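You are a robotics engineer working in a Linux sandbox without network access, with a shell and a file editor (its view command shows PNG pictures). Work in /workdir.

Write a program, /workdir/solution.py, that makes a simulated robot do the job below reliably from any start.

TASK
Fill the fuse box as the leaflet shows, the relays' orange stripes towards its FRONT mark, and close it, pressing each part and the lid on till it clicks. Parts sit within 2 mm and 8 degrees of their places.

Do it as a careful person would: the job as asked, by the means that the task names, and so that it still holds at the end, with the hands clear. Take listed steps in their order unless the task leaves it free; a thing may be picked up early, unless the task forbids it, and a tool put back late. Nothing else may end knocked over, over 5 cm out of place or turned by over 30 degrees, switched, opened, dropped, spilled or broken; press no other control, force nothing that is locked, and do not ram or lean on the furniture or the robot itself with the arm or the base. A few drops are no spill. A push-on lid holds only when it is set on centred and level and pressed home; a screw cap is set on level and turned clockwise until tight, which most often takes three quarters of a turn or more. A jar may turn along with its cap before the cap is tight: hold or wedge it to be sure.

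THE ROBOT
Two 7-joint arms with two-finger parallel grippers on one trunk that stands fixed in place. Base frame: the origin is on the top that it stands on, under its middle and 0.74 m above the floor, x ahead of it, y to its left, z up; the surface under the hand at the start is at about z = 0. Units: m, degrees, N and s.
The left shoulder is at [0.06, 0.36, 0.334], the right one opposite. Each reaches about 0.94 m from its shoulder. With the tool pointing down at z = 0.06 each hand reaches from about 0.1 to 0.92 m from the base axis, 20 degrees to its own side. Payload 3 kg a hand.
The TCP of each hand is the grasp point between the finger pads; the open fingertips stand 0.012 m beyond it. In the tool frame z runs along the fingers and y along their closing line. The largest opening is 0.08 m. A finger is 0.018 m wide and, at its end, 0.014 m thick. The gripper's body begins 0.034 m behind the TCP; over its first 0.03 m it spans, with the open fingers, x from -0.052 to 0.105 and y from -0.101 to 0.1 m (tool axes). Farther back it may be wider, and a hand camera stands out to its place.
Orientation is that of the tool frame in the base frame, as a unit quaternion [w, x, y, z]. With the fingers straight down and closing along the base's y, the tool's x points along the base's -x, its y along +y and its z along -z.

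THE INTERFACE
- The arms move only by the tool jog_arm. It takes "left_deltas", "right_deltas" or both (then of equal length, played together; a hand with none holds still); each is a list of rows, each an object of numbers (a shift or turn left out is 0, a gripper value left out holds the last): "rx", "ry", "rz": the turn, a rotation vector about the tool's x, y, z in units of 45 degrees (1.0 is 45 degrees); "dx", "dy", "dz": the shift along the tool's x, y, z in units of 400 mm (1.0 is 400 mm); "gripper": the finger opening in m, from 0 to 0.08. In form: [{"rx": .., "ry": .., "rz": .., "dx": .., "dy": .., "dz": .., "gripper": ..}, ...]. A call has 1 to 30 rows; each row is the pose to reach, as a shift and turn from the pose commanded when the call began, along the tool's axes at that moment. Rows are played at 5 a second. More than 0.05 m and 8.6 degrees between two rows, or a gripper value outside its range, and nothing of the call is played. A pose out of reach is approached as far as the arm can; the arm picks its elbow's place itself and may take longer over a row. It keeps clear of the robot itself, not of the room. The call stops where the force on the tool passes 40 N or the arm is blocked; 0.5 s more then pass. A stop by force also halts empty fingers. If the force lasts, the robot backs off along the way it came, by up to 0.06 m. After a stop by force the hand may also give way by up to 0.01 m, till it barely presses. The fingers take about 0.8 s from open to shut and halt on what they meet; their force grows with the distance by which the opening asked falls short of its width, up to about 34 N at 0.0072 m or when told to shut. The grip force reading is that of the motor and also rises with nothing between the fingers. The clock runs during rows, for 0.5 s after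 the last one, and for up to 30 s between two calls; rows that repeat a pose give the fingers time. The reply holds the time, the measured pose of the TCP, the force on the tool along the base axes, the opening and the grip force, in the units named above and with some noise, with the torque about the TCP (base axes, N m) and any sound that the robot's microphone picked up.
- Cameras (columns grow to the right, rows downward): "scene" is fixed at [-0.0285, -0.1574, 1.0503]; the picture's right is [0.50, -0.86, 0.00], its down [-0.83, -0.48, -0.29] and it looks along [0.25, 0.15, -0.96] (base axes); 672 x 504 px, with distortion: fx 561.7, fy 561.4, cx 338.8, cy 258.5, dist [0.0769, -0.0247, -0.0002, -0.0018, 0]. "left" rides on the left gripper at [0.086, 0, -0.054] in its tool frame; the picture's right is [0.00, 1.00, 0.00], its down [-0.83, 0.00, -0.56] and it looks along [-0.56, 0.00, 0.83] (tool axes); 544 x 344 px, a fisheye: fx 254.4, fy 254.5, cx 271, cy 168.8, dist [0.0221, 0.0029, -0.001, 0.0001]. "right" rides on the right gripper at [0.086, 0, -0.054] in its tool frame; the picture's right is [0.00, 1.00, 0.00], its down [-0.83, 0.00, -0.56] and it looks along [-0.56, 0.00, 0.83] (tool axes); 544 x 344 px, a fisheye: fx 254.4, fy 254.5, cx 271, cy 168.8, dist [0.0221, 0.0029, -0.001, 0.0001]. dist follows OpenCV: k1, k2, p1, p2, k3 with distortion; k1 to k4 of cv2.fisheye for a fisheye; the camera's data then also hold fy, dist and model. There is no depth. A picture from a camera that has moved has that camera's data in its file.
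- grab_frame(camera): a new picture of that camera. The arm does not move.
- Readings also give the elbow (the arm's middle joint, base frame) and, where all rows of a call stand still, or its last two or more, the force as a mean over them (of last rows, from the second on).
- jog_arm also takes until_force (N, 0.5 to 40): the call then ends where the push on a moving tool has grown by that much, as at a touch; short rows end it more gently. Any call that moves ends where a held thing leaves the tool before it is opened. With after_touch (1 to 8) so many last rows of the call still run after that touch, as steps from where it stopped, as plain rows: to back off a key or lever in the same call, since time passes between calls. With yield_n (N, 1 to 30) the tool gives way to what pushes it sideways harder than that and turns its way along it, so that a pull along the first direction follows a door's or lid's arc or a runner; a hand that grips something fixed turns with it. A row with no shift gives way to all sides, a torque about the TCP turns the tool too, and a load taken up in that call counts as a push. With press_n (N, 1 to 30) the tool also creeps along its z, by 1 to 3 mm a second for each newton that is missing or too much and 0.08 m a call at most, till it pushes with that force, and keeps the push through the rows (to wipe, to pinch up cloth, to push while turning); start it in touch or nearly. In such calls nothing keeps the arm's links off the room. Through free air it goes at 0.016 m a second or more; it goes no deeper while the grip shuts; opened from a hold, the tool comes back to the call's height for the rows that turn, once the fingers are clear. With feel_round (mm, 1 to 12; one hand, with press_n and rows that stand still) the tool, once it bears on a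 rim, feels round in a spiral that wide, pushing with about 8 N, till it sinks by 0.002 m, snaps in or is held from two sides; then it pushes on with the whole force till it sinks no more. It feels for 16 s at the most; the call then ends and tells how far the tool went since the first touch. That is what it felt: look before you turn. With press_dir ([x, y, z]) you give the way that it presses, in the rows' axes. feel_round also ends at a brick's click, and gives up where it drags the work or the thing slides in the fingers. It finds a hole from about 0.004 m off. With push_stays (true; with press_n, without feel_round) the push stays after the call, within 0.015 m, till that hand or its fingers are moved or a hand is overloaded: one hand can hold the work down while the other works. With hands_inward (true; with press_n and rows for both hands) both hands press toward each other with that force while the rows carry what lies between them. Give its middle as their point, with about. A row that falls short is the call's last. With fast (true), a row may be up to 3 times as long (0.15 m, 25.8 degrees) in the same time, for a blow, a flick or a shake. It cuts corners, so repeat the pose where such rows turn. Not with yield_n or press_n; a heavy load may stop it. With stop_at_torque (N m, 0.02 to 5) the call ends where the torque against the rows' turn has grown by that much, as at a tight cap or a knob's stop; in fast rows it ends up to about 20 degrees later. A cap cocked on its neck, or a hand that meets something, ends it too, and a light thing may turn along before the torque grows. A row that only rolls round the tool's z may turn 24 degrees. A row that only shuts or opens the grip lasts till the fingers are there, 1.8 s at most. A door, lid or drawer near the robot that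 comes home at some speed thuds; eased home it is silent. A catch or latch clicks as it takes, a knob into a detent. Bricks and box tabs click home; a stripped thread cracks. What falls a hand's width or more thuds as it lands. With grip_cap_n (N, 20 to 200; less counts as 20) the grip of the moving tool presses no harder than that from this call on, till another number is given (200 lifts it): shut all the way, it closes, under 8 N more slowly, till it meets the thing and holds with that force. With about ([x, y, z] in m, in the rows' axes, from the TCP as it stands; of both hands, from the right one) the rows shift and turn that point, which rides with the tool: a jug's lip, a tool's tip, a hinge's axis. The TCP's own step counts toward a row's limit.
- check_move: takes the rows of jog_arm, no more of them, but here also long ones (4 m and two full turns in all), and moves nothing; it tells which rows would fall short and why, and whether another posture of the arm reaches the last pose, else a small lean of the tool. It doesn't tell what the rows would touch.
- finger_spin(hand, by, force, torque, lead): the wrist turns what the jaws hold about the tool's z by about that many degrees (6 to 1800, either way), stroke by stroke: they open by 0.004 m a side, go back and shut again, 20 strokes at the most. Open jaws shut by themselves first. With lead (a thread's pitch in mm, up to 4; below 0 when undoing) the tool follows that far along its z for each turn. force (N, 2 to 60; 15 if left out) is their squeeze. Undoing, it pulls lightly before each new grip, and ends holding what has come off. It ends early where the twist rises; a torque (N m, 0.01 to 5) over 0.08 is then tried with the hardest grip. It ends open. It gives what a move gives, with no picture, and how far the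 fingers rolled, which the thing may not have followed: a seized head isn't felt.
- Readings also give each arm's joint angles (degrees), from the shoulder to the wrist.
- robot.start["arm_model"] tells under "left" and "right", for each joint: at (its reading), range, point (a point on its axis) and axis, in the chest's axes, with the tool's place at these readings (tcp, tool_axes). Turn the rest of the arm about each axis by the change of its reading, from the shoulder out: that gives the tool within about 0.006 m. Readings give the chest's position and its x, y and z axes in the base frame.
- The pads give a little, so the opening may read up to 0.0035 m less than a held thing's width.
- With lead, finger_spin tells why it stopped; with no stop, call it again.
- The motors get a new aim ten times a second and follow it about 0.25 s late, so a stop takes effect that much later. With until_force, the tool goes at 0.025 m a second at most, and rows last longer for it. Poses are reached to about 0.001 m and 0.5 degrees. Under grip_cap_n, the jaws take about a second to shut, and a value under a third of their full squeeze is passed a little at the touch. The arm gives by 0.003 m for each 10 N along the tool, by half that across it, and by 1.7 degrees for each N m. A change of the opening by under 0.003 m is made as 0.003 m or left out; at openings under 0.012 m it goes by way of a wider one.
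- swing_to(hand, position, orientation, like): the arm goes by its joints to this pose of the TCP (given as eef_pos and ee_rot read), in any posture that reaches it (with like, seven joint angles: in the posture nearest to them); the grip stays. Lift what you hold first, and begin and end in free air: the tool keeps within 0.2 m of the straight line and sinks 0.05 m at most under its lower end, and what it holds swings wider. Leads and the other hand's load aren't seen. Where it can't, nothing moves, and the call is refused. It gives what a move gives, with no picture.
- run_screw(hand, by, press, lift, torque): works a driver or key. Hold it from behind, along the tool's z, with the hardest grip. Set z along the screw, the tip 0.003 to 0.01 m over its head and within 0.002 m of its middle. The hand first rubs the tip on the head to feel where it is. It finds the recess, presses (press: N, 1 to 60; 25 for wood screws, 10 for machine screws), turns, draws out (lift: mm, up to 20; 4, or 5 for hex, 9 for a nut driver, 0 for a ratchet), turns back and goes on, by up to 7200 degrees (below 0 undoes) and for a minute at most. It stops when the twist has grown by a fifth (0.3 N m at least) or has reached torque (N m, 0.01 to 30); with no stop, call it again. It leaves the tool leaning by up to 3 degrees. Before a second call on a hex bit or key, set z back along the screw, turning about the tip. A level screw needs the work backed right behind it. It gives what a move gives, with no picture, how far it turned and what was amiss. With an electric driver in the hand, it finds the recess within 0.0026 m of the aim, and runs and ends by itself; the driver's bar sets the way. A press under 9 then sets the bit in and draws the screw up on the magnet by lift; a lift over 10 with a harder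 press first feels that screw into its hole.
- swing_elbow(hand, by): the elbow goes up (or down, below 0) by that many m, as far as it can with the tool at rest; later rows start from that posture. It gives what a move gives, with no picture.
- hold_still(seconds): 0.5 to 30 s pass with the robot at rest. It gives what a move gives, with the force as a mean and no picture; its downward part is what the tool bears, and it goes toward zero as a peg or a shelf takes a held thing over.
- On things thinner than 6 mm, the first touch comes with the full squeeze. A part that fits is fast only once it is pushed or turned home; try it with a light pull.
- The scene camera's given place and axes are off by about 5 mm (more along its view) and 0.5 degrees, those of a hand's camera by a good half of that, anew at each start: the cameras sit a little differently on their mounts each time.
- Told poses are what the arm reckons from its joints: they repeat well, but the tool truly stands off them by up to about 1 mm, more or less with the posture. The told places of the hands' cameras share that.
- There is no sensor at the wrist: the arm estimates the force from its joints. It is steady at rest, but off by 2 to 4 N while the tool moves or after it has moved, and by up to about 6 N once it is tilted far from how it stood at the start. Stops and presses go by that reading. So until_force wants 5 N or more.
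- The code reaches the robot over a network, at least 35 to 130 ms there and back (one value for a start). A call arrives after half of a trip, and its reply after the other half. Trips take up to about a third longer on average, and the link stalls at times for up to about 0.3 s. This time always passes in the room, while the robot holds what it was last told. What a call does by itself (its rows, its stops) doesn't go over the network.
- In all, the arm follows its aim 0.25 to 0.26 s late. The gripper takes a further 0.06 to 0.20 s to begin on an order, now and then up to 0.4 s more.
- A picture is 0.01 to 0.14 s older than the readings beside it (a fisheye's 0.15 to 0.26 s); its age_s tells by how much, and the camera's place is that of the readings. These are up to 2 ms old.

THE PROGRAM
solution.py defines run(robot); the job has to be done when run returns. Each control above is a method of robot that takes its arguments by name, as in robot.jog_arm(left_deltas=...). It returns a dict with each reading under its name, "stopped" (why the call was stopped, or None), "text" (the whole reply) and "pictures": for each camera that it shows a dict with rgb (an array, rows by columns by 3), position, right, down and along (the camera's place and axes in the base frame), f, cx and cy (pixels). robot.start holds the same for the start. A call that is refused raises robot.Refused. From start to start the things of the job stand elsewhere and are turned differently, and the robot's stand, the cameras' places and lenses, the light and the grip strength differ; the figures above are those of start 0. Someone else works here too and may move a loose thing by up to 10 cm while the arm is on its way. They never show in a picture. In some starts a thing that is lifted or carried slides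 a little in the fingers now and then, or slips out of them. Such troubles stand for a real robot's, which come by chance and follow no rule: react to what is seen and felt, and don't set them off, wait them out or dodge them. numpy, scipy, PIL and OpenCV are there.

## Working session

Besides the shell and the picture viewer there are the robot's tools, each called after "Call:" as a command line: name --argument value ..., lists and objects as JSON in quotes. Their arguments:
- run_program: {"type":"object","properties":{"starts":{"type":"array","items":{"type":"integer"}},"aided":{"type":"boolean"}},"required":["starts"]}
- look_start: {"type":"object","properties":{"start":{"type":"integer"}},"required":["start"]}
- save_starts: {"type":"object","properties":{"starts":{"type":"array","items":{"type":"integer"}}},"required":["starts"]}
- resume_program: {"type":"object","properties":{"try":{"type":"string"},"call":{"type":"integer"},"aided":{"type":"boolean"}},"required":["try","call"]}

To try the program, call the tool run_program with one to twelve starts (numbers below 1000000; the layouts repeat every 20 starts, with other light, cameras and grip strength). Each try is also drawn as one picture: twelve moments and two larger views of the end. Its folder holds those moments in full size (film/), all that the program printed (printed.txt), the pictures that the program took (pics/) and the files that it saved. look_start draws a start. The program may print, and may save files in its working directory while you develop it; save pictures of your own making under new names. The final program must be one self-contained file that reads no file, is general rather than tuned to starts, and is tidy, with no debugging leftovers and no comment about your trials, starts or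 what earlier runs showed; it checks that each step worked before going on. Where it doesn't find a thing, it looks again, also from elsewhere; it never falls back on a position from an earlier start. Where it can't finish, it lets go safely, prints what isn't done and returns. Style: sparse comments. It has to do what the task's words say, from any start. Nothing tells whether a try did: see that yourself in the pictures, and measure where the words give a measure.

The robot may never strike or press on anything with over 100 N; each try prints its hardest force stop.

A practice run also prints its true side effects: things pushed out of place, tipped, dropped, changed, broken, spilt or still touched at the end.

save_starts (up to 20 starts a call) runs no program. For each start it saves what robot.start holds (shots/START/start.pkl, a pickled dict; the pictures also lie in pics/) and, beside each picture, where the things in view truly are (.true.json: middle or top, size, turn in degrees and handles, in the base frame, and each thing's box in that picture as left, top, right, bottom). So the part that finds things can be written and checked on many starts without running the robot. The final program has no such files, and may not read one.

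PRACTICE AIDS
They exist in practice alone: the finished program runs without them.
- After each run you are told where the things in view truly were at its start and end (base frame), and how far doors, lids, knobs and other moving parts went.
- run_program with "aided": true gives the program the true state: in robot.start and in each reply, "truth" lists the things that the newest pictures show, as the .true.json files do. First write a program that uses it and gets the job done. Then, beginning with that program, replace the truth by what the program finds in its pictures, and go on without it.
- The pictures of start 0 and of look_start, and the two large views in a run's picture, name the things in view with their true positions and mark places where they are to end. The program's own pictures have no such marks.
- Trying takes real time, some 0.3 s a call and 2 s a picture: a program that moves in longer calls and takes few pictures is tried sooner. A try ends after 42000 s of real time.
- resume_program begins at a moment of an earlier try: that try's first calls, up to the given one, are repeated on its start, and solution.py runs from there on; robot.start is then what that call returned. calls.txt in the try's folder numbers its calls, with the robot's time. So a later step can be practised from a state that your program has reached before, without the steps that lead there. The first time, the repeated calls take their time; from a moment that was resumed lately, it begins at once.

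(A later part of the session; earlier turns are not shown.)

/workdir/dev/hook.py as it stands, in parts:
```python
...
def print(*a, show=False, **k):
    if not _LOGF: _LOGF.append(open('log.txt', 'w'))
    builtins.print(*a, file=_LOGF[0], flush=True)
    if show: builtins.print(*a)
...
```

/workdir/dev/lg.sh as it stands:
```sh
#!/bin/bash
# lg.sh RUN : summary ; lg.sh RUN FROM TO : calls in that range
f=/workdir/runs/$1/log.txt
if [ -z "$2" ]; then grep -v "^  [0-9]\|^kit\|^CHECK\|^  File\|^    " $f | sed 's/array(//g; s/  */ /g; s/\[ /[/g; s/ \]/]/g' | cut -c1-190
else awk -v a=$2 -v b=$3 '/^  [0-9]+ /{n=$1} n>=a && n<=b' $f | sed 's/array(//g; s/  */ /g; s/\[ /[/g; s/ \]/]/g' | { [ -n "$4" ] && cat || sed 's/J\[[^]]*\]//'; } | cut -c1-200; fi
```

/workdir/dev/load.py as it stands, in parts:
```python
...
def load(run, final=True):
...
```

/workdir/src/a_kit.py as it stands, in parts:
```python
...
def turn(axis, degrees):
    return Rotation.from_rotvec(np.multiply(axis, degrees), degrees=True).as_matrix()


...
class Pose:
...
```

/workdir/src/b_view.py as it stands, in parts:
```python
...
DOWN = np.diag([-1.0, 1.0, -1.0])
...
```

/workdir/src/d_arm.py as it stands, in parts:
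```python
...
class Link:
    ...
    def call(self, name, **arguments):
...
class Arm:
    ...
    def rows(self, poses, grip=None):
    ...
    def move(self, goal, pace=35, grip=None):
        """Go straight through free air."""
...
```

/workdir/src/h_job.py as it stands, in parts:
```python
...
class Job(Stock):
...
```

```bash
cd /workdir && cat src/f_plan.py src/g_find.py
```

```text
# ---------------------------------------------------------------- planning grasps

PASS_BITE = 5.5
PAD = grid((-9, 9), [0], (-8, TIP)).reshape(-1, 3)
STAGES = grid(range(-50, 220, 25), range(-240, 240, 25), [0]).reshape(-1, 3)


class Grasp:
    """The tool's pose in a part's frame, the part's width between the pads, and what speaks against it."""

    def __init__(self, tool, width, cost=0):
        self.tool, self.width, self.cost = tool, width, cost

    def opening(self, gap):
        return max(round(self.width + 2 * gap), 12)


@cache
def top_grasps(kind, bite):
    return [Grasp(Pose((TIP - bite) * Z, turn(Z, yaw) @ DOWN), width, 4 / np.sqrt(bite * min(length, 18)))
            for yaws, (length, width) in (((0, 180), kind.size[:2]), ((90, -90), kind.size[1::-1]))
            for yaw in yaws if width < 40]


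@cache
def side_grasps(kind, up):
    """Ways to take a part from above however it lies: a list for each attitude of the tool, firmest first."""
    up, found = np.array(up), []
    down, foot = -np.sign(up) * (np.abs(up) == np.abs(up).max()), (kind.corners @ up).min()
    for across, sign, tilt in product(np.eye(3), (1, -1), (0, 15, -15, 30, -30)):
        if abs(up @ across) > 0.3:
            continue
        size = np.where(across * Z, kind.height, kind.size)
        ticks = [[0] if along else np.arange(0.25 - half, half, 0.5) for along, half in zip(across, kind.body.half)]
        face = kind.body.pose @ grid(*ticks).reshape(-1, 3)
        ahead = turn(across, tilt) @ down
        R, alike = np.c_[np.cross(sign * across, ahead), sign * across, ahead], []
        for offset, height in product(np.arange(-16, 16.1, 0.8), (0.8, 3.5, 7, 10, 13.5)):
            tool = Pose(offset * R[:, 0] - Z * size / 2, R)
            tool += down * ((tool @ PAD @ up).min() - foot - height)
            x, _, z = (tool.inv @ face).T
            area = np.sum((np.abs(x) < 8.5) & (z < TIP - 0.7) & (z > -8)) / 4
            cost = 4 / np.sqrt(np.clip(area, 1, 150)) + abs(tilt) / 150 + abs(offset) / 100
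            if area >= max(14, len(face) / 32):
                alike.append(Grasp(tool, size @ across, cost + 0.4 * across[2] + 0.1 * (height < 2)))
        found.append(sorted(alike, key=lambda grasp: grasp.cost))
    return found


@cache
def giving_grasps(kind, up, taking):
    """Those of the side grasps that leave the top free for a second hand."""
    taker = taking.tool @ hand_points(taking.opening(3))

    def has_room(grasp):
        hand = fingers(grasp.width) + fingers(grasp.opening(3)) + PALM
        return clearance(hand, grasp.tool.inv @ taker) > 1

    low = [[grasp for grasp in alike if (grasp.tool @ PAD)[:, 2].max() < -PASS_BITE - 1.2]
           for alike in side_grasps(kind, up)]
    return [list(filter(has_room, alike)) for alike in low if any(map(has_room, alike[::5] + alike[-1:]))]


def higher(solids, level):
    return [solid for solid in solids if solid.corners()[:, 2].max() > level + 0.5]


def up_in(pose):
    return tuple(pose.R[2].round(2) + 0)


@dataclass
class Plan:
    """An arm takes the part, and it or a taker brings it to a goal in the kit's frame."""
    action: str
    cost: float
    arm: Arm
    grasp: Grasp
    gap: float
    goal: Pose
    taking: Grasp = None
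    meeting: Pose = None


def cheapest(plans, limit=np.inf):
    return min((plan for plan in plans if plan.cost < limit), key=lambda plan: plan.cost, default=None)


class Planner(Bench):
    """Chooses who takes a part and how: straight to its socket, by way of the other hand, or aside first."""

    def finger_gap(self, pose, grasp, solids):
        """The widest gap beside the part with which the hand comes down freely; 0 where it can't."""
        tool = self.kit @ pose @ grasp.tool
        for gap in (4, 2.5, 1.5):
            points = hand_points(grasp.opening(gap))
            if all(clearance(solids, (tool + rise * Z) @ points) > 0.6 for rise in (0, 6)):
                return gap
        return 0

    def free_grasps(self, pose, attitudes, solids):
        """For each attitude of the tool the best free grasp, its gap, and each arm's strain there."""
        for alike in filter(None, attitudes):
            strain = [self.ease(arm, [self.kit @ pose @ alike[0].tool])[1][0] for arm in self.arms]
            free = ((grasp, gap) for grasp in alike if (gap := self.finger_gap(pose, grasp, solids)))
            if min(strain) < 2 and (best := min(islice(free, 5), key=lambda f: f[0].cost + 0.5 / f[1], default=None)):
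                yield from ((arm, *best, s + 2 * best[0].cost + 1 / best[1])
                            for arm, s in zip(self.arms, strain) if s < 2)

    def socket_option(self, part, arm, grasp):
        """The strain and the part's pose for the easier way round in which it fits its socket."""
        goals = [part.place @ Pose(R=turn(Z, yaw)) for yaw in (0, 180)[:2 - part.kind.keyed]]
        solids = self.obstacles(but=part)
        strain = self.ease(arm, [self.kit @ goal @ grasp.tool for goal in goals])[1] + (0, 0.3)[:len(goals)]
        strain += [0 if self.finger_gap(goal, grasp, solids) > 2 else np.inf for goal in goals]
        return strain.min(), goals[strain.argmin()]

    @cache
    def meeting(self, giver, giving, taking):
        """The strain and the part's pose at which both hands hold it most easily."""
        apart = (giving.tool.R - taking.tool.R)[:, 2] * np.sign(giver.home.p[1])
        facing = Rotation.align_vectors([-Y], [apart])[0].as_matrix()
        poses = [Pose((x, 0, z), turn(Z, yaw) @ turn(X, lean) @ turn(Y, roll) @ facing)
                 for x, z in ((380, 300), (450, 360)) for roll in range(0, 360, 20)
                 for yaw, lean in ((0, 0), (20, 0), (-20, 0), (0, 20), (0, -20))]
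        hands = (giver, giving), (self.other(giver), taking)
        strain = sum(self.ease(arm, [pose @ grasp.tool for pose in poses])[1] for arm, grasp in hands)
        for index in np.argsort(strain)[:20]:
            points = np.concatenate([poses[index] @ grasp.tool @ (hand_points(20) - back * Z)
                                     for _, grasp in hands for back in (0, 100)])
            if clearance(self.room + ROBOT, points) > 15:
                return strain[index], poses[index]
        return np.inf, None

    def direct_plans(self, part, pose, solids):
        attitudes = [[grasp] for grasp in top_grasps(part.kind, part.kind.bite) if pose.R[2, 2] > 0.95]
        for arm, grasp, gap, cost in self.free_grasps(pose, attitudes, solids):
            strain, goal = self.socket_option(part, arm, grasp)
            yield Plan("fit", cost + strain, arm, grasp, gap, goal)

    def pass_plans(self, part, pose, solids):
        for taking in top_grasps(part.kind, PASS_BITE):
            attitudes = giving_grasps(part.kind, up_in(pose), taking)
            for arm, grasp, gap, cost in self.free_grasps(pose, attitudes, solids):
                strain, goal = self.socket_option(part, self.other(arm), taking)
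                if strain < 2:
                    more, meeting = self.meeting(arm, grasp, taking)
                    yield Plan("pass", cost + strain + more + 2 * taking.cost, arm, grasp, gap, goal, taking, meeting)

    def plan_fitting(self, part, pose, solids):
        """The best way from this pose into the socket, or None."""
        return cheapest(self.direct_plans(part, pose, solids), 5) or cheapest(self.pass_plans(part, pose, solids), 7)

    def free_poses(self, part, pose, solids):
        """Poses like this one, but on the freest spots of the board, each with a cost."""
        flat = laid_flat(part.kind, pose + -(pose @ part.kind.body.pose.p), [BOARD])
        standing = higher(solids, BOARD_TOP)
        room = [clearance(standing, self.kit @ (spot + [BOARD_TOP * Z]), 40) for spot in STAGES]
        return [(Pose(STAGES[i], turn(Z, yaw)) @ flat, (40 - room[i]) / 15)
                for i in np.argsort(room)[:-25:-1] for yaw in range(0, 360, 30)]

    def plan_aside(self, part, now, later):
        """A way to lift the part to a free spot from which it can be fitted later, or None."""
        kind, plans = part.kind, []
        goals = self.free_poses(part, part.pose, later)
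        grasps = self.free_grasps(part.pose, side_grasps(kind, up_in(part.pose)), now)
        for arm, grasp, gap, cost in sorted(grasps, key=lambda g: g[3])[:3]:
            strain = self.ease(arm, [self.kit @ goal @ grasp.tool for goal, _ in goals])[1]
            plans += [Plan("aside", cost + s + more, arm, grasp, gap, goal)
                      for (goal, more), s in zip(goals, strain) if s < 2]
        up = up_in(goals[0][0])
        onward = top_grasps(kind, kind.bite) if up[2] > 0.9 else [
            alike[0] for taking in top_grasps(kind, PASS_BITE) for alike in giving_grasps(kind, up, taking)]
        roomy = (plan for plan in sorted(plans, key=lambda plan: plan.cost)
                 if self.finger_gap(plan.goal, plan.grasp, later) > 2
                 and any(self.finger_gap(plan.goal, grasp, later) > 2 for grasp in onward))
        workable = (replace(plan, cost=plan.cost + following.cost) for plan in islice(roomy, 40)
                    if (following := self.plan_fitting(part, plan.goal, later)))
        return cheapest(islice(workable, 5))

    def plan_drag(self, part, solids):
        """A way to draw the part out of a tight spot under the closed fingertips, or None."""
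        skin = np.concatenate([solid.skin(2) for solid in part.solids(part.pose)])
        middle, (foot, top) = part.pose @ part.kind.body.pose.p, np.percentile(skin[:, 2], (0, 100))
        solids = higher(solids, foot + 2)

        def room(shift):
            return clearance(solids, self.kit @ (skin + shift), 17)

        def free(tool, shift):
            return all(clearance(solids, (tool + self.kit.R @ shift * share) @ hand_points(0)) > 1.2
                       for share in (0, 0.5, 1))

        shifts = [length * turn(Z, angle) @ X for angle in range(0, 360, 15) for length in (10, 16, 24, 34)]
        shifts = [shift for shift in shifts if room(shift) > room(0) + 2
                  and all(room(share * shift) > min(room(0) - 0.1, 1) for share in (0.1, 0.3, 0.5, 0.7))
                  and floor_under(middle + 1.5 * shift, [BOARD]) == floor_under(middle, [BOARD])]
        offsets = sorted(grid(*[range(-8, 9, 2)] * 2, [0]).reshape(-1, 3), key=norm)[:49]
        for shift, offset in product(sorted(shifts, key=lambda shift: norm(shift) / 6 - room(shift))[:8], offsets):
            tools = [self.upright(*(middle + offset)[:2], top + TIP, yaw) for yaw in range(0, 360, 30)]
            tools = [tool for tool in tools if free(tool, shift)]
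            plans = [Plan("drag", strain, arm, Grasp((self.kit @ part.pose).inv @ tool, 0), 0, part.pose + shift)
                     for arm in self.arms if tools for tool, strain in zip(tools, self.ease(arm, tools)[1]) if strain < 1]
            if plans:
                return cheapest(plans)


# ---------------------------------------------------------------- taking stock

ZONES = ((10, -215), (150, -205), (42, 200))
LID_REST = Pose((155, 0, 52))
KIND_IN_HOLDER = {18.5: (CUBE, 49), 14.5: (MICRO, 49), 11.25: (CARTRIDGE, 34), 14: (BLADE, 32.5)}


class Stock(Planner):
    """Keeps track of where each part lies."""

    def __init__(self, robot):
        super().__init__(robot)
        self.steps = leaflet_steps()
        self.parts = sum(self.steps, [])

    def floors(self):
        return self.fixtures()[:1 + len(BOX)]

    def sights(self, views, part, more=()):
        things = self.obstacles(but=part) + list(more)
        return [Sight(view, things) for view in views]

    def views_from(self, poses):
        """Pictures from those of the poses that an arm can take."""
        views, takers = [], self.easiest(poses)
        for arm in sorted(self.arms, key=lambda arm: -arm.pose.gap(arm.home)[0]):
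            for pose in [pose for pose, taker in zip(poses, takers) if taker is arm]:
                with suppress(Setback):
                    views.append(self.look_from(arm, pose))
        return views

    def views_around(self, spots, height=120):
        return self.views_from([self.upright(x, y, height, yaw) for x, y in spots for yaw in (-90, 0, 90, 180)])

    def survey(self):
        """Find the parts that stand in the holders, then those that lie about."""
        lid = self.parts[-1]
        lid.pose = lid.pose or LID_REST
        views = self.views_around(ZONES)
        sights, guesses = self.sights(views, None), []
        for holder in HOLDERS:
            kind, top = KIND_IN_HOLDER[holder.half[0]]
            pose = Pose((*holder.pose.p[:2], top))
            near = nearest(sights, self.kit @ pose.p)
            guesses += [(part.quality(self.kit @ pose, near), part, pose) for part in self.parts if part.kind is kind]
        for quality, part, pose in sorted(guesses, key=lambda guess: -guess[0]):
            if quality > -0.3 and not part.pose and all(other.pose is not pose for other in self.parts):
                part.pose = pose
        for part in self.parts:
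            if not part.pose:
                self.find(part, views, (40, 0), (210, 380))

    def find(self, part, views, middle, reach):
        """Search the pictures for the part within a reach of a point of the kit's plan."""
        sights, floors, found = self.sights(views, part), self.floors(), []
        for spot in likely_spots(part, sights, floors, self.kit @ (*middle, 0), reach):
            if near := nearest(sights, spot + 8 * Z):
                score, pose = resting_poses(part, near, floors, spot)[0]
                if part.quality(pose, near) > 0.25:
                    found.append((score, part.snap(pose, near, (1, 1, 1, 2, 2, 2))))
        part.pose = self.at_rest(part, max(found, key=lambda f: f[0])[1]) if found else None
        print("find", part.name, len(views), [round(f[0]) for f in found], part.pose and (part.pose.p, part.pose.R[:, 2], part.pose.R[:, 0]))
        return bool(found)

    def at_rest(self, part, pose):
        """A measured pose in the kit's frame; what lies nearly flat lies quite flat."""
        flat = laid_flat(part.kind, pose, self.floors())
        off, skew = pose.gap(flat)
        return self.kit.inv @ (flat if off < 2.5 and skew < 6 else pose)

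    def search(self, part):
        """Look for a part round where it was last, then all over the table."""
        if part.pose:
            last = (part.pose @ part.kind.body.pose.p)[:2]
            views = self.views_around([last])
            with suppress(Setback):
                part.pose = self.at_rest(part, self.measure(part, self.kit @ part.pose, self.sights(views, part), 0.45))
                return
            if self.find(part, views, last, (70, 70)):
                return
        wide = self.views_around([(60, -190), (60, 190), (20, 0)], 230)
        for spot in likely_spots(part, self.sights(wide, part), self.floors(), self.kit @ (40, 0, 0), (300, 480)):
            spot = (self.kit.inv @ spot)[:2]
            if self.find(part, self.views_around([spot]), spot, (50, 50)):
                return
        raise Setback(f"the {part.name} is nowhere to be seen")

    def measure(self, part, pose, sights, least=0.2):
        """The part's exact pose from close pictures, given one that is nearly right."""
        middle = part.kind.body.pose.p
        rough = part.fit(pose, sights, ROOM[:1], (1.5, 1.5, 0.7, 1, 1, 3), 2)[1]
        near = rough if pose.gap(rough)[1] > 6 else pose + (rough @ middle - pose @ middle)
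        fine = part.snap(near, sights, (1, 1, 1, 2, 2, 2))
        quality = part.quality(fine, sights)
        print("measure", part.name, "q%.2f" % quality, "rough", (rough.p - pose.p).round(1), turn_of(rough.R @ pose.R.T).round(1), "fine", (fine.p - pose.p).round(1), turn_of(fine.R @ pose.R.T).round(1))
        off, skew = pose.gap(fine)
        if quality < least or off > 4.5 or skew > 12:
            raise Setback(f"the {part.name} is not where it was seen")
        return fine
```

```bash
cd /workdir && cat src/h_job.py dev/hook.py dev/resume.py dev/loose.py dev/plantest.py dev/exp3.py build.sh
```

```text
# ---------------------------------------------------------------- handling the parts

def squared(kind, held, width):
    """A part's pose in the tool's frame once the pads have centred and aligned it."""
    across = held.R[:, np.abs(held.R[1]).argmax()]
    R = Rotation.align_vectors([Y * np.sign(across[1])], [across])[0].as_matrix() @ held.R
    middle = -Z * (kind.height if width == kind.height else kind.size[2]) / 2
    return Pose((held @ middle) * (1, 0, 1) - R @ middle, R)


def turned_to(kind, pose, R):
    """The pose with its body's middle in the same place, but in another attitude."""
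    return Pose(pose @ kind.body.pose.p - R @ kind.body.pose.p, R)


class Job(Stock):
    def __init__(self, robot):
        super().__init__(robot)
        self.load = None

    def hold(self, arm, part, held):
        self.load, part.pose = (arm, part, held), None

    def sight_in(self, arm, part, tool, opening):
        """Come to stand over a grasp, looking at the part from above and from the side."""
        back = max(45, CRUISE - 4 + TIP - tool.p[2])
        looks = [tool @ Pose((shift, 0, -back)) for shift in (-55, -35, 25, 0)]
        self.travel(arm, looks[np.argmax(self.strain(arm, looks, opening) < 3)], grip=opening)
        views = [arm.look()]
        arm.move(tool @ Pose(-Z * back))
        arm.move(tool @ Pose(-Z * 32))
        return views + [arm.look()]

    def approach(self, part, plan):
        """Measure the part from over it; gives its pose and the tool's."""
        arm, pose, opening = plan.arm, self.kit @ part.pose, plan.grasp.opening(plan.gap) * bool(plan.gap)
        self.take_turn(arm)
        views = self.sight_in(arm, part, pose @ plan.grasp.tool, opening)
        fine = self.measure(part, pose, self.sights(views, part))
        pose = turned_to(part.kind, fine, turn(Z, turn_of(fine.R @ pose.R.T)[2]) @ pose.R)
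        part.pose = self.kit.inv @ pose
        return pose, pose @ plan.grasp.tool

    def close_on(self, arm, part, tool, width):
        arm.move(tool @ Pose(-Z * 16))
        if arm.touch(tool, 6) and arm.pose.gap(tool)[0] > 2:
            arm.move(tool @ Pose(-Z * 30))
            raise Setback(f"the fingers met something beside the {part.name}")
        arm.grip(0)
        if not -3.6 < arm.opening - width < 1.2:
            arm.grip(width + 8)
            arm.move(tool @ Pose(-Z * 30))
            raise Setback(f"the fingers did not close on the {part.name}")

    def pick(self, part, plan):
        arm = plan.arm
        pose, tool = self.approach(part, plan)
        self.close_on(arm, part, tool, plan.grasp.width)
        self.hold(arm, part, squared(part.kind, arm.pose.inv @ pose, plan.grasp.width))
        print("held", self.load[2].p, turn_of(self.load[2].R @ plan.grasp.tool.R))
        arm.move(arm.aim + 18 * Z, 6)

    def carry(self, pose):
        """Bring the held part to a pose."""
        arm, part, held = self.load
        self.travel(arm, pose @ held.inv, part.solids(held))
        if arm.opening < 2:
            raise Slipped(f"the {part.name} slipped out of the fingers")

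    def let_go(self, pose):
        arm, part, _ = self.load
        eased = Pose(arm.pose.p, arm.aim.R)
        opening = max(arm.opening + 7, 13)
        arm.play([eased] * 2 + [eased + rise * Z for rise in (0, 4, 11, 18, 18)], [None] * 2 + [opening] * 5)
        self.load, part.pose = None, self.kit.inv @ pose

    def set_down(self, goal):
        arm, part, held = self.load
        self.carry(self.kit @ goal + 12 * Z)
        arm.touch(self.kit @ goal @ held.inv + -2 * Z)
        self.let_go(self.kit @ goal)

    def drag(self, part, plan):
        arm, shift = plan.arm, self.kit.R @ (plan.goal.p - part.pose.p)
        _, tool = self.approach(part, plan)
        arm.move(tool + 6 * Z)
        arm.touch(tool + -3 * Z)
        arm.press([tool] * 3 + arm.line(tool + shift, 2, tool), 7)
        arm.move(arm.aim + 20 * Z)
        part.pose = plan.goal
        self.search(part)

    def hand_over(self, plan):
        giver, part, held = self.load
        taker, opening = self.other(giver), plan.taking.opening(4)
        tool = plan.meeting @ plan.grasp.tool
        self.travel(giver, tool @ Pose(-100 * Z), part.solids(held))
        self.travel(taker, plan.meeting @ plan.taking.tool @ Pose(-140 * Z), grip=opening)
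        giver.move(tool)
        pose, views = giver.pose @ held, []
        for offset in ((-55, 0, -50), (0, 0, -32)):
            taker.move(pose @ plan.taking.tool @ Pose(offset))
            views.append(taker.look())
        hand = [solid.placed(giver.pose, "grey") for solid in fingers(giver.opening) + PALM]
        sights, taking = self.sights(views, part, hand), plan.taking
        fine = self.measure(part, pose, sights)
        pose = fine if pose.gap(fine)[1] > 4 else turned_to(part.kind, fine, pose.R)
        flipped = pose @ Pose(R=turn(Z, 180))
        print("flip", part.quality(pose, sights), part.quality(flipped, sights))
        self.close_on(taker, part, pose @ plan.taking.tool, plan.taking.width)
        giver.grip(plan.grasp.opening(3))
        if part.kind.keyed and part.quality(flipped, sights) > part.quality(pose, sights):
            pose = flipped
        self.hold(taker, part, squared(part.kind, taker.pose.inv @ pose, plan.taking.width))
        giver.move(giver.aim @ Pose(-15 * Z), 8)
        giver.move(giver.aim @ Pose(-110 * Z))
        self.take_turn(taker)

    def insert(self, goal):
        arm, part, held = self.load
        depth = BOX_TOP + part.kind.height - goal.p[2]
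        self.carry(self.kit @ goal + (depth + 6) * Z)
        view = arm.look()
        things = self.obstacles()
        kit, count = fit_labels(view, self.kit, things + part.solids(view.tool @ held)[:1 if part.kind is LID else 3])
        sight = Sight(view, things)
        seen = view.tool.inv @ part.snap(view.tool @ held, [sight], (0.4, 0.4, 0.4, 1, 1, 1))
        print("insert", part.name, arm.side, "labels", count, kit.p - self.kit.p, turn_of(kit.R @ self.kit.R.T), "seen", seen.p - held.p, turn_of(seen.R @ held.R.T), "q%.2f" % part.quality(view.tool @ seen, [sight]))
        home = kit @ goal @ held.inv
        arm.move(home + (depth + 2) * Z)
        clicks, log = self.link.clicks, []

        def note(tag, pose):
            log.append("%s%.1f%s" % (tag, (arm.pose.p - pose.p)[2], "*" * (self.link.clicks - clicks)))
            return (arm.pose.p - pose.p)[2]

        arm.press([home] * int(depth / 2.5 + 2), 7)
        if part.kind is LID:
            for radius in (1.2, 1.8, 2.4, 3):
                if note("l", home) < 2.5:
                    break
                arm.wiggle(home, 6, radius, 0.5)
        note("a", home)
        arm.press([home] * 6, 20)
        note("b", home)
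        for radius in (1.2, 2):
            if self.link.clicks == clicks:
                arm.wiggle(home, 16, radius)
                arm.press([home] * 4, 22)
                note("w", home)
        left = max(0, (arm.pose.p - home.p)[2])
        self.let_go(self.kit @ goal + left * Z)
        top = Pose(kit @ goal.p + TIP * Z, arm.aim.R)
        arm.grip(0)
        arm.move(top + (left + 2) * Z)
        arm.press([top] * 3, 10)
        arm.press([top] * 5, 28)
        for radius in (1.2, 2):
            if note("t", top) > 1 or self.link.clicks == clicks:
                arm.wiggle(top, 28, radius)
            else:
                break
        left = note("e", top)
        part.home = self.link.clicks > clicks and left < 1.2
        part.pose = goal if part.home else goal + (left + 0.7) * Z
        print("RESULT", part.name, arm.side, count, *log)
        arm.move(top + 18 * Z)

    def plan(self, part, now, later):
        plan = self.plan_aside(part, now, later) or self.plan_drag(part, now)
        if not plan:
            raise Setback(f"no way to take the {part.name}")
        return plan

    def advance(self, part, plan):
        print("PLAN", part.name, plan.action, plan.arm.side, "%.1f" % plan.cost)
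        if plan.action == "drag":
            return self.drag(part, plan)
        self.pick(part, plan)
        if plan.action == "aside":
            return self.set_down(plan.goal)
        if plan.action == "pass":
            self.hand_over(plan)
        self.insert(plan.goal)

    def recover(self, part):
        """Come clear after a setback, put down what is held, and look for the part."""
        for arm in self.arms:
            arm.aim = arm.pose
            if arm.pose.gap(arm.home)[0] > 10:
                with suppress(Setback):
                    arm.move(arm.aim @ Pose(-30 * Z), 8)
        if self.load:
            arm, _, held = self.load
            goals = [goal for goal, _ in self.free_poses(part, self.kit.inv @ arm.pose @ held, self.obstacles())]
            strain = self.strain(arm, [self.kit @ goal @ held.inv + 10 * Z for goal in goals], 40)
            self.set_down(goals[strain.round(1).argmin()])
        self.search(part)

    def persist(self, part, step):
        """Repeat a step for a part until it reports success, recovering from setbacks."""
        trouble = None if part.pose else "unseen"
        for _ in range(8):
            try:
                if trouble:
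                    self.recover(part)
                    trouble = None
                if step(part):
                    return
            except Setback as setback:
                trouble = setback
                if isinstance(setback, Slipped) and self.load:
                    arm, _, held = self.load
                    self.load, part.pose = None, self.kit.inv @ arm.pose @ held
                print("SETBACK", setback, show=True)
        raise Setback(f"the {part.name} could not be fitted ({trouble})")

    def make_room(self, part):
        """Move a lying part that could not be taken once the box fills up."""
        filled, now = [FILLED_BOX.placed(self.kit)], self.obstacles(but=part)
        later = self.obstacles(but=part, gone=self.parts[:self.parts.index(part)]) + filled
        if part.pose.R[2, 2] > 0.95 or self.plan_fitting(part, part.pose, later) or self.plan_aside(part, later, later):
            return True
        self.advance(part, self.plan(part, now, now + filled))

    def fit(self, part):
        if not part.home:
            solids = self.obstacles(but=part)
            self.advance(part, self.plan_fitting(part, part.pose, solids) or self.plan(part, solids, solids))
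        return part.home


def run(robot):
    job = Job(robot)
    job.register()
    job.survey()
    for part in job.parts:
        if not part.home:
            job.persist(part, job.make_room)
    for part in job.parts:
        job.persist(part, job.fit)


import pickle, time, traceback, builtins
_LOGF = []
def print(*a, show=False, **k):
    if not _LOGF: _LOGF.append(open('log.txt', 'w'))
    builtins.print(*a, file=_LOGF[0], flush=True)
    if show: builtins.print(*a)
np.set_printoptions(precision=2, suppress=True, linewidth=200)
LOG = dict(views=[], notes=[])
_call, _look = Link.call, Arm.look
TRUTH = {}
NCALL = [0]
def call(self, name, **kw):
    try:
        r = _call(self, name, **kw)
    except Setback as e:
        NCALL[0] += 1; print('  REFUSED', e); raise
    NCALL[0] += 1
    if name == 'grab_frame': TRUTH['last'] = r.get('truth')
    elif name == 'check_move':
        if 'short' in r['text']: print('  check', r['text'][:300])
    else:
        hs = [h for h in ('left', 'right') if h + '_deltas' in kw or kw.get('hand') == h]
        for h in hs:
            P = told_pose(r, h)
            heard = [l for l in r['text'].split('\n') if l.startswith('heard')]
            print('  %d %.0fs %s %s%s p%s r%s F%s w%.1f J%s %s %s' % (NCALL[0], r['time_s'], h[0], name[:3], len(kw.get(h + '_deltas', ())), P.p.round(1), turn_of(P.R @ DOWN.T).round(1),
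                  np.round(r[h + '_wrist_force']).astype(int), r[h + '_gripper_width'] * 1e3, np.round(r[h + '_joint angles']).astype(int), (r['stopped'] or '')[:110], heard or ''))
    return r
def look(self):
    v = _look(self)
    v.index = len(LOG['views'])
    LOG['views'].append(dict(side=self.side, tool=(v.tool.p, v.tool.R), bias=self.bias.copy(), mount=(self.mount.p, self.mount.R), opening=v.opening, truth=TRUTH['last'], call=NCALL[0]))
    print('  %d view %d' % (NCALL[0], v.index))
    return v
Link.call, Arm.look = call, look
_register = Bench.register
def register(self):
    LOG['job'] = None
    _register(self)
    LOG['kit'] = (self.kit.p, self.kit.R)
    LOG['arms'] = {a.side: (a.bias, a.mount.p, a.mount.R) for a in self.arms}
    LOG['first'] = len(LOG['views'])
    print('kit', self.kit.p, turn_of(self.kit.R), [(a.bias, a.mount.p, turn_of((CAMERA.inv @ a.mount).R)) for a in self.arms])
Bench.register = register
def _pk(P): return P and (P.p, P.R)
def checkpoint(job, tag):
    LOG.setdefault('states', []).append(dict(tag=tag, call=NCALL[0], kit=_pk(job.kit), room=_pk(job.room[0].pose @ ROOM[0].pose.inv), start=START[0],
        parts=[(_pk(p.pose), p.home) for p in job.parts], arms=[(a.bias.copy(), _pk(a.mount), _pk(a.aim)) for a in job.arms],
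        load=job.load and (job.arms.index(job.load[0]), job.parts.index(job.load[1]), _pk(job.load[2]))))
    print('CHECK', len(LOG['states']) - 1, tag, 'call', NCALL[0])
    pickle.dump(LOG, open('log.pkl', 'wb'))
START = [None]
_init = Job.__init__
def init(self, robot):
    S = globals().get('STATE')
    if not S:
        START[0] = {k: v for k, v in robot.start.items() if k not in ('pictures', 'truth')}
        return _init(self, robot)
    class R: start = S['start']
    START[0] = S['start']; NCALL[0] = S['call']
    _init(self, R); self.link.robot = robot
    self.link.reading = robot.start if 'left_eef_pos' in robot.start else robot.hold_still(seconds=0.5)
    self.kit = Pose(*S['kit']); self.room = [s.placed(Pose(*S['room'])) for s in ROOM]
    for p, (P, h) in zip(self.parts, S['parts']): p.pose, p.home = P and Pose(*P), h
    for a, (b, m, aim) in zip(self.arms, S['arms']): a.bias, a.mount, a.aim = b, Pose(*m), Pose(*aim)
    if S['load']: self.load = (self.arms[S['load'][0]], self.parts[S['load'][1]], Pose(*S['load'][2]))
    LOG['kit'] = S['kit']; LOG['first'] = 0
    self.register = lambda: None
    if S['tag'] != 'survey': self.survey = lambda: None
Job.__init__ = init
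def _wrap(name):
    f = getattr(Job, name)
    def g(self, *a, **k):
        checkpoint(self, ' '.join([name] + [x.name for x in a if isinstance(x, Part)]))
        return f(self, *a, **k)
    setattr(Job, name, g)
for _n in ('survey', 'advance', 'hand_over', 'insert'): _wrap(_n)
_run = run
def run(robot):
    t = time.time(); c = time.process_time()
    try: _run(robot)
    except Exception:
        print(''.join(l for l in traceback.format_exc().splitlines(True) if '~~' not in l and '^^' not in l)[-420:], show=True)
    finally:
        pickle.dump(LOG, open('log.pkl', 'wb')); print('real %.0f cpu %.0f views %d' % (time.time() - t, time.process_time() - c, len(LOG['views'])), show=True)
# resume.py RUN INDEX : writes dev/state.py
import pickle, sys, base64
L = pickle.load(open('/workdir/runs/%s/log.pkl' % sys.argv[1], 'rb'))
S = L['states'][int(sys.argv[2])]
open('/workdir/dev/state.py', 'w').write('\n\nimport pickle, base64\nSTATE = pickle.loads(base64.b64decode(%r))\n' % base64.b64encode(pickle.dumps(S)))
print(S['tag'], 'call', S['call'])


def run(robot):
    job = Job(robot)
    job.register()
    job.survey()
    loose = [p for p in job.parts if not p.pose or p.pose.R[2, 2] < 0.999 or p.pose.R[0, 0] < 0.99]
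    for part in loose:
        job.persist(part, job.make_room)
    for part in loose + job.parts[-1:] * (len(loose) < 2):
        job.persist(part, job.fit)
exec(open('/workdir/dev/load.py').read())
A=pickle.load(open('dev/layouts_all.pkl','rb')); A.update(pickle.load(open('dev/layouts.pkl','rb')))
class R:
    Refused=Exception
def bench(n):
    r=[k for k in A if int(k.split('start')[1])%20==n][0]
    robot=R(); robot.start=pickle.load(open('shots/%d/start.pkl'%n,'rb'))
    b=Planner(robot); kit,ps=A[r]; b.kit=Pose(*kit); b.room=[s.placed(b.kit) for s in ROOM]
    b.parts=sum(leaflet_steps(),[])
    for p,P in zip(b.parts,ps):
        p.pose=Pose(*P)
        if p.pose.R[2,2]<0.9:
            p.pose=laid_flat(p.kind,p.pose,[BOARD])
    b.parts[-1].pose=Pose((155,0,52))
    return b
def desc(b,p,pl):
    if not pl: return 'NONE'
    t=b.kit@p.pose@pl.grasp.tool
    s='%.1f %s op%d/%d gc%.2f yaw%d tilt%d tip%.1f'%(pl.cost,pl.arm.side[0],pl.grasp.opening(pl.gap),pl.grasp.width,pl.grasp.cost,np.degrees(np.arctan2(-t.R[1,0],-t.R[0,0])),np.degrees(np.arccos(-t.R[2,2]-1e-9)),(t@np.array([[9,0,TIP],[-9,0,TIP]]))[:,2].min())
    if pl.action in('aside','drag'): s+=' %s %s'%(pl.action,((pl.goal@p.kind.body.pose.p)-(pl.action=='drag')*(p.pose@p.kind.body.pose.p)).round())
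    if pl.taking: s+=' pass w%d'%pl.taking.width
    return s
if __name__=='__main__':
  for n in map(int,sys.argv[1:]):
    b=bench(n); out=[]
    full=[Solid.standing(0,0,121,216,12,64).placed(b.kit)]
    for p in b.parts:
        t=time.time(); loose=p.pose.R[2,2]<0.9; solids=b.obstacles(but=p)+full*int(loose); line=''
        for _ in range(4):
            pl=b.plan_fitting(p,p.pose,solids) or b.plan_aside(p,solids) or b.plan_drag(p)
            line+=' | '+desc(b,p,pl)
            if not pl or pl.action in('fit','pass'): break
            p.pose=pl.goal
        if loose or _ or not pl: print(n,p.name[:9],line,'%.0fs'%(time.time()-t))
        else: out.append('%s%.1f'%(pl.arm.side[0],pl.cost))
        p.pose=p.place
    if n in (2,5,17,19,18,16): print(n,' '.join(out))


def run(robot):
    job = Job(robot)
    arm, part, held = job.load
    part.pose = Pose((175, 210, 14.5), turn(X, 90))
    taking = top_grasps(BLADE, PASS_BITE)
    giving = min((a[0] for t in taking for a in giving_grasps(BLADE, tuple(np.round(-held.R[2]) + 0), t)), key=lambda g: sum(g.tool.gap(held.inv)))
    part.pose = None
    plans = []
    for t in taking[:2]:
        s, goal = job.socket_option(part, job.other(arm), t); m, meet = job.meeting(arm, giving, t)
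        plans.append(Plan('pass', s + m, arm, giving, 4, goal, t, meet))
    plan = cheapest(plans)
    job.hand_over(plan); job.insert(plan.goal)
    for p in [part] + job.parts[11:13]: job.persist(p, job.fit)
#!/bin/bash
# build.sh [extra dev files...] : sources + extras + logging hook ; build.sh final : sources only
cd /workdir
if [ "$1" = final ]; then cat src/*.py > solution.py; else cat src/*.py "$@" dev/hook.py > solution.py; fi
python -c "import ast;ast.parse(open('solution.py').read())"
```

```bash
cd /workdir && cat runs/021_start114/printed.txt | head -40; grep -n "STOP\|stop" runs/021_start114/log.txt | cut -c1-250 | head -20; ls runs runs/021_start114
```

```text
SETBACK no free way for the left hand
SETBACK swing_to was refused: it found no way there; nothing moved
real 379 cpu 8 views 17
36:  150 317s l jog15 p[ 267.5 -154.7   70.8] r[-0.3 -0.5 -0.2] F[0 1 0] w4.2 J[ 61  27   7 126  -7  27  73] stopped in row 15 (left hand): the force on the tool passed its limit at 44 N (the readings are from after the ['heard: snap']
runs:
003_start17
004_start0
006_start0
007_start8
008_start0
009_start0
010_start0
011_start0
012_start19
013_start100
013_start101
013_start102
013_start103
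013_start104
013_start105
013_start106
013_start107
013_start108
013_start109
014_start102
014_start110
014_start111
014_start112
014_start113
014_start114
014_start115
014_start116
014_start117
014_start118
014_start119
015_start118
016_start16
017_start104
017_start105
018_start105
019_start105
020_start103
020_start104
020_start114
021_start114

runs/021_start114:
calls.txt
film
film.png
log.pkl
log.txt
pics
printed.txt
solution.py
```

```bash
cd /workdir && dev/lg.sh 021_start114 135 200 J
```

```text
 135 290s l jog15 p[267.6 -154.4 102.] r[0.1 -0.3 0.] F[2 0 1] w3.6 J[59 23 9 126 -8 31 73] 
 136 291s l jog2 p[268.1 -154.2 82.5] r[0.1 -0.3 0.] F[1 0 1] w3.6 J[61 25 7 126 -7 29 73] 
 137 view 2
insert blue blade fuse left labels 13 [0.04 -0.23 0.24] [-0.03 0.01 -0.1] seen [-0.06 0.19 -0.25] [-0.06 0.38 0.16] q0.61
 138 293s l jog2 p[268.2 -154.4 78.3] r[0.1 -0.3 0.] F[0 0 1] w3.6 J[61 26 7 126 -7 29 73] 
 139 295s l jog6 p[268.4 -154.7 72.2] r[0.1 -0.3 0.] F[0 2 7] w3.6 J[61 27 7 126 -7 28 73] 
 140 296s l jog6 p[268. -154.6 71.5] r[-0.2 -0.7 0.] F[-1 2 19] w3.6 J[61 27 6 126 -8 27 74] 
 141 300s l jog15 p[268.2 -154.6 71.5] r[-0.5 -0.2 -0.1] F[0 1 14] w3.6 J[60 27 7 126 -7 27 73] 
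 142 301s l jog4 p[268.2 -154.7 71.5] r[-0.3 -0.3 0.] F[-2 4 24] w3.6 J[61 27 7 126 -7 27 73] 
 143 305s l jog15 p[268.2 -154.7 71.3] r[-0.3 -0.5 -0.1] F[-1 2 16] w3.6 J[61 27 7 126 -7 27 73] 
 144 306s l jog4 p[268.2 -154.9 71.2] r[-0.3 -0.5 -0.1] F[-2 4 21] w3.6 J[61 27 7 126 -7 27 73] 
 145 308s l jog7 p[267.8 -154.6 87.5] r[0.2 -0.3 -0.1] F[1 0 -2] w13.6 J[60 25 7 126 -7 30 73] 
 146 310s l jog2 p[267.8 -154.6 87.5] r[0.2 -0.3 -0.1] F[0 0 -2] w0.0 J[60 25 7 126 -7 30 73] 
 147 311s l jog2 p[268.2 -154.8 76.8] r[0.2 -0.3 -0.1] F[1 1 0] w0.0 J[61 26 7 126 -7 29 73] 
 148 312s l jog3 p[268.1 -155. 76.4] r[0. -0.5 -0.1] F[-1 1 10] w0.0 J[61 26 7 126 -7 28 73] 
 149 313s l jog5 p[267.7 -155.3 73.1] r[-0.5 -0.5 -0.3] F[-3 3 28] w0.0 J[61 26 7 126 -7 27 73] 
 150 317s l jog15 p[267.5 -154.7 70.8] r[-0.3 -0.5 -0.2] F[0 1 0] w4.2 J[61 27 7 126 -7 27 73] stopped in row 15 (left hand): the force on the tool passed its limit at 44 N (the readings are from afte
RESULT blue blade fuse left 13 a6.7 b6.0 w6.0 w5.7 t1.9 t-0.4* e-0.4*
 151 318s l jog2 p[268.4 -156.4 98.5] r[-0.5 -0.5 -0.1] F[1 0 -2] w0.0 J[60 23 8 126 -6 30 72] 
 152 319s l jog2 p[267.9 -155.6 89.5] r[0. 0. -0.2] F[2 1 1] w0.0 J[60 24 8 126 -6 30 72] 
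CHECK 2 advance red blade fuse call 152
PLAN red blade fuse fit left 1.0
SETBACK no free way for the left hand
 153 321s l jog5 p[268.4 -154.9 119.3] r[-0.1 0. -0.2] F[-1 0 -1] w0.0 J[59 21 8 126 -5 33 72] 
 154 325s l jog17 p[277.5 -319.6 119.3] r[-0.1 -0.3 -90.] F[1 1 0] w80.0 J[54 46 23 86 -21 52 -6] 
 155 view 3
 156 329s l jog17 p[277.7 -319.9 119.4] r[0.2 -0.2 -0.1] F[1 1 0] w80.0 J[67 44 7 86 -6 51 76] 
 157 view 4
 158 331s l jog2 p[277.5 -319.9 138.4] r[0.2 -0.2 -0.1] F[1 1 0] w80.0 J[67 42 7 86 -6 53 76] 
 159 338s l swi0 p[277.1 -319.9 138.8] r[-0.3 0.1 90.2] F[1 1 -1] w80.0 J[61 42 14 86 -12 53 -191] 
 160 339s l jog2 p[277.1 -320. 138.9] r[-0.3 0.1 90.2] F[1 0 -1] w80.0 J[61 42 14 86 -12 53 -191] 
 161 340s l jog2 p[277.1 -320.5 119.8] r[-0.3 0.1 90.2] F[1 0 0] w80.0 J[61 44 14 86 -13 51 -190] 
 162 view 5
 163 344s l jog17 p[277.4 -320.2 119.7] r[0.2 0.2 179.8] F[1 0 -1] w80.0 J[74 43 -3 86 2 51 -109] 
 164 view 6
measure red blade fuse q0.72 rough [-0.6 -0.1 -0.3] [-1.7 0.4 -0.9] fine [-0.4 -0.2 -0.] [0.1 0.2 -0.4]
CHECK 3 advance red blade fuse call 164
PLAN red blade fuse fit left 1.0
 165 349s l jog6 p[222.1 -319.7 88.7] r[0.2 0.2 179.5] F[2 -1 0] w13.2 J[52 49 30 89 -30 50 -88] 
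 166 350s l jog2 p[222.2 -319.7 85.2] r[0.2 0.2 179.4] F[1 -1 -1] w13.2 J[52 49 30 89 -30 50 -88] 
 167 view 7
 168 352s l jog6 p[277.1 -320.2 84.8] r[0.2 0.2 179.5] F[-1 0 0] w13.2 J[49 52 30 84 -30 52 -93] 
 169 353s l jog2 p[277.2 -320.9 69.9] r[0.2 0.2 179.4] F[0 0 0] w13.2 J[50 53 29 84 -30 51 -92] 
 170 view 8
measure red blade fuse q0.65 rough [-0.5 -0.5 -0.9] [-1.6 0.2 1.2] fine [0. -0.6 0.1] [-0.6 0.6 0.8]
 171 355s l jog2 p[277.5 -321. 54.2] r[-0.2 -0.2 -179.8] F[2 1 0] w13.2 J[50 55 28 83 -31 50 -91] 
 172 358s l jog11 p[276.9 -321.2 38.4] r[-0.2 -0.2 -179.8] F[0 1 2] w13.2 J[51 57 28 82 -31 48 -91] 
 173 359s l jog2 p[276.9 -321.2 38.4] r[-0.2 -0.2 -179.8] F[0 1 2] w4.0 J[51 57 28 82 -31 48 -91] 
held [0.12 -0. 7.27] [-0. 0.11 0.]
 174 361s l jog5 p[277.3 -321.1 55.9] r[-0.2 -0.2 -179.8] F[0 1 -2] w3.6 J[50 55 28 83 -31 50 -92] 
CHECK 4 insert call 174
 175 362s l jog6 p[276.9 -321. 102.1] r[-0.2 -0.2 -179.8] F[1 0 -2] w3.6 J[49 50 30 85 -29 53 -92] 
 176 366s l jog15 p[268.6 34.6 102.2] r[-0. -0. -179.8] F[1 -1 0] w3.6 J[9 4 46 158 -8 19 -116] 
 177 367s l jog2 p[268. 34.4 81.9] r[0. -0.2 179.8] F[2 0 0] w3.6 J[12 9 40 158 -22 17 -107] 
 178 view 9
insert red blade fuse left labels 5 [0.29 -0.97 0.11] [0.01 0.02 -0.01] seen [0.3 0.25 0.34] [0.08 0.99 0.21] q0.63
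 179 369s l jog2 p[268.3 33.4 78.3] r[0. -0.2 179.9] F[1 1 0] w3.6 J[14 10 38 157 -24 16 -106] 
 180 371s l jog6 p[268.1 33.4 71.4] r[0. -0.4 179.9] F[0 2 7] w3.6 J[16 12 36 156 -27 16 -103] 
 181 372s l jog6 p[268.3 33.6 69.] r[-0.2 0.4 179.8] F[-1 0 19] w3.6 J[16 12 35 156 -29 15 -102] 
 182 376s l jog15 p[268.4 33.5 68.8] r[-0.2 0. 179.8] F[-1 1 16] w3.6 J[16 12 35 156 -29 15 -102] 
 183 377s l jog4 p[268.2 33.5 67.8] r[-0.7 0.2 179.9] F[1 2 24] w3.6 J[17 13 34 156 -30 14 -101] 
 184 381s l jog15 p[268.4 33.6 67.8] r[-0.7 0. 179.8] F[2 3 16] w3.6 J[17 13 34 156 -30 15 -101] 
 185 382s l jog4 p[268.4 33.7 67.7] r[-0.7 0.2 179.8] F[1 1 20] w3.6 J[17 13 34 156 -30 14 -100] 
 186 384s l jog7 p[268.5 33.9 86.6] r[0.4 0. 179.8] F[0 1 -1] w13.6 J[10 8 43 158 -19 17 -109] 
 187 386s l jog2 p[268.6 34. 86.4] r[0.4 0. 179.8] F[0 1 -1] w0.0 J[10 8 43 158 -19 17 -109] 
 188 386s l jog2 p[268.2 33.4 75.8] r[0.4 0. 179.8] F[2 1 1] w0.0 J[13 11 38 157 -25 16 -105] 
 189 388s l jog3 p[268.2 34.3 73.1] r[0.2 0. 179.8] F[-1 4 12] w0.0 J[14 12 37 157 -27 16 -104] 
 190 389s l jog5 p[268. 34.1 70.9] r[-0.5 0.4 179.7] F[0 3 28] w0.0 J[15 12 36 157 -29 15 -102] ['heard: snap']
RESULT red blade fuse left 5 a6.0 b3.6 w2.4 w2.3 t-0.1* e-0.1*
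 191 390s l jog2 p[268.1 33.4 89.9] r[0.4 0. 179.8] F[2 0 -1] w0.0 J[9 8 45 158 -17 18 -110] 
CHECK 5 advance blue blade fuse call 191
PLAN blue blade fuse fit left 1.0
 192 392s l jog6 p[268.4 33.9 140.2] r[0.4 0. 179.8] F[1 0 -2] w0.0 J[8 -7 52 158 13 27 -132] 
 REFUSED swing_to was refused: it found no way there; nothing moved
SETBACK swing_to was refused: it found no way there; nothing moved
 194 394s l jog5 p[268.1 33.4 170.1] r[0.4 0. 179.8] F[1 2 -2] w0.0 J[13 -14 48 157 20 34 -137] 
 195 398s l swi0 p[277.8 -284.1 139.2] r[-0.3 0.3 -90.1] F[2 1 -1] w0.0 J[69 36 3 96 -2 48 -18] 
 196 399s l jog2 p[277.5 -283.9 139.] r[0.1 -0.1 -90.1] F[1 1 -1] w79.8 J[69 36 2 96 -2 48 -17] 
 197 400s l jog2 p[277.6 -284.1 120.1] r[0.1 -0.1 -90.1] F[2 0 0] w79.8 J[69 38 3 96 -2 46 -17] 
 198 view 10
 199 405s l jog17 p[278. -284.3 120.1] r[0.2 0.3 -0.1] F[2 -1 -1] w79.8 J[83 39 -14 96 12 47 64] 
 200 view 11
```

```bash
cd /workdir && grep -h RESULT runs/*/log.txt | sort | cut -c1-120; python - <<'E'
import pickle,numpy as np
np.set_printoptions(precision=3,suppress=True,linewidth=200)
s=pickle.load(open('shots/2/start.pkl','rb'))
m=s['arm_model']['left']
for k in ('range','point','axis','at'): print(k,np.array(m[k]).tolist())
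E
cat dev/load.py
```

```text
RESULT black lid left 3 l1.4 b-0.8* t0.4* e0.4*
RESULT blue blade fuse left 13 a6.7 b6.0 w6.0 w5.7 t1.9 t-0.4* e-0.4*
RESULT blue blade fuse left 13 a8.1 b6.7 w6.4 w5.7 t3.4 t2.5
RESULT blue blade fuse left 9 a6.1 b4.4 w0.8 w0.7 t-0.2* e-0.2*
RESULT green cartridge fuse right 3 a5.7 b0.3* t-0.7* e-0.7*
RESULT grey cube relay right 5 8.7 8.7 8.6 tip -1.1*
RESULT orange blade fuse left 8 4.8 3.7 3.6 tip 2.2
RESULT pink cartridge fuse left 4 7.2 4.5 -0.1* tip -0.9*
RESULT red blade fuse left 5 a6.0 b3.6 w2.4 w2.3 t-0.1* e-0.1*
RESULT white micro relay right 5 7.2 2.6 -1.7* tip -0.1*
range [[-164.0, 164.0], [-99.0, 99.0], [-164.0, 164.0], [6.0, 174.0], [-164.0, 164.0], [-33.0, 179.0], [-209.0, 119.0]]
point [[0.06, 0.36, 0.0], [0.06, 0.36, 0.0], [0.0066, 0.3652, 0.3114], [0.0869, 0.3523, 0.3254], [0.4449, 0.297, 0.1738], [0.4449, 0.297, 0.1738], [0.5321, 0.2838, 0.0669]]
axis [[0.0, 0.0, -1.0], [0.0974, 0.9952, 0.0], [0.1691, -0.0166, -0.9855], [0.1569, 0.9876, 0.0103], [-0.8115, 0.1229, 0.5713], [0.1487, 0.9889, -0.0015], [-0.0016, 0.0018, 1.0]]
at [5.59, -9.78, 3.48, 134.6, 0.83, 55.05, 8.69]
import pickle, json, glob, os, re, sys, time
import numpy as np, cv2
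np.set_printoptions(precision=2, suppress=True, linewidth=200)
for _f in sorted(glob.glob('/workdir/src/*.py')): exec(compile(open(_f).read(), _f, 'exec'))
def load(run, final=True):
    d = '/workdir/runs/' + run
    L = pickle.load(open(d + '/log.pkl', 'rb'))
    fs = [f for f in sorted(glob.glob(d + '/pics/*.png'), key=lambda f: int(os.path.basename(f).split('_')[0])) if not os.path.basename(f).startswith('000') and 'scene' not in f]
    vs = []
    for f, e in zip(fs, L['views']):
        j = json.load(open(f[:-4] + '.json')); j['rgb'] = cv2.imread(f)[..., ::-1].copy()
        tool, mount = Pose(*e['tool']), Pose(*e['mount'])
        if final and 'arms' in L:
            b, mp, mR = L['arms'][e['side']]
            tool, mount = tool + (b - e['bias']), Pose(mp, mR)
        v = View(j, tool, mount, e['opening']); v.side = e['side']; v.truth = e['truth']; v.file = f; v.index = len(vs); v.entry = e
        vs.append(v)
    return L, vs
def tile(ims, cols):
    h = max(i.shape[0] for i in ims); w = max(i.shape[1] for i in ims)
    ims = [np.pad(i, ((0, h - i.shape[0] + 2), (0, w - i.shape[1] + 2), (0, 0))) for i in ims]
    ims += [ims[0] * 0] * (-len(ims) % cols)
    return np.vstack([np.hstack(ims[i:i + cols]) for i in range(0, len(ims), cols)])
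def save(im, name='/workdir/v.png'): cv2.imwrite(name, np.clip(im, 0, 255).astype(np.uint8)[..., ::-1])
def crop(v, P, half=24, sc=5, solids=(), dots=()):
    """Perspective crop about a 3D point, half = mm."""
    d = P - v.pose.p; dist = norm(d); a = d / dist
    r = np.cross(v.pose.R[:, 1], a); r /= norm(r); dn = np.cross(a, r)
    n = int(2 * half * sc); g = (np.arange(n) - (n - 1) / 2) / sc
    pts = P + g[None, :, None] * r + g[:, None, None] * dn
    px = v.project(pts).astype(np.float32)
    im = cv2.remap(np.ascontiguousarray(v.rgb), px[..., 0], px[..., 1], cv2.INTER_CUBIC)
    def to(Q):
        q = Q - v.pose.p; q = q * (dist / (q @ a))[..., None]
        return np.stack([q @ r, q @ dn], -1) * sc + (n - 1) / 2
    for s in solids:
        e = s.pose.inv @ v.pose.p
        for ax in range(3):
            b, c = (ax + 1) % 3, (ax + 2) % 3
            for sb in (-1, 1):
                for sc_ in (-1, 1):
                    if e[b] * sb > s.half[b] or e[c] * sc_ > s.half[c]:
                        u = np.zeros((2, 3)); u[:, b] = sb; u[:, c] = sc_; u[:, ax] = (-1, 1)
                        q = (to(s.pose @ (u * s.half)) * 16).round().astype(int)
                        cv2.line(im, tuple(q[0].tolist()), tuple(q[1].tolist()), (255, 0, 255), 1, cv2.LINE_AA, 4)
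    for Q in dots: cv2.circle(im, tuple(to(Q).round().astype(int).tolist()), 3, (0, 255, 255), -1)
    return im
def closest(vs, P, n):
    return sorted([v for v in vs if v.sees(P[None]).all()], key=lambda v: norm(v.pose.p - P))[:n]
```

```bash
cd /workdir && cat > dev/exp4.py <<'E'


def run(robot):
    job = Job(robot)
    for arm in job.arms:
        arm.move(arm.aim + (400 - arm.aim.p[2]) * Z)
        arm.move(arm.home)
    arm = job.arms[1]
    for yaw in (0, 180):
        arm.move(Pose((400, 135, 200), turn(Z, yaw * 0.5) @ DOWN))
        arm.move(Pose((330, 135, 110), turn(Z, yaw) @ DOWN))
        for x, y in ((250, 80), (200, 80), (167, 80), (167, 107), (167, 135), (140, 150), (250, 135)):
            goal = Pose((x, y, 105), turn(Z, yaw) @ DOWN)
            r = job.link.call("check_move", left_deltas=arm.rows([goal, goal + -35 * Z]))
            print(x, y, r["text"][:400])
            try: arm.move(goal)
            except Setback as e: print(e)
        arm.move(Pose((400, 135, 200), turn(Z, yaw * 0.5) @ DOWN))
        arm.move(arm.home)
E
sed -i 's/Pose((400, 135, 200), turn(Z, yaw \* 0.5)/Pose((400, 135, 200), turn(Z, -yaw * 0.5)/' dev/exp4.py; sed -i 's/-yaw \* 0.5/yaw * 0.5/' dev/exp4.py; ./build.sh dev/exp4.py
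```

```text
(no output)
```

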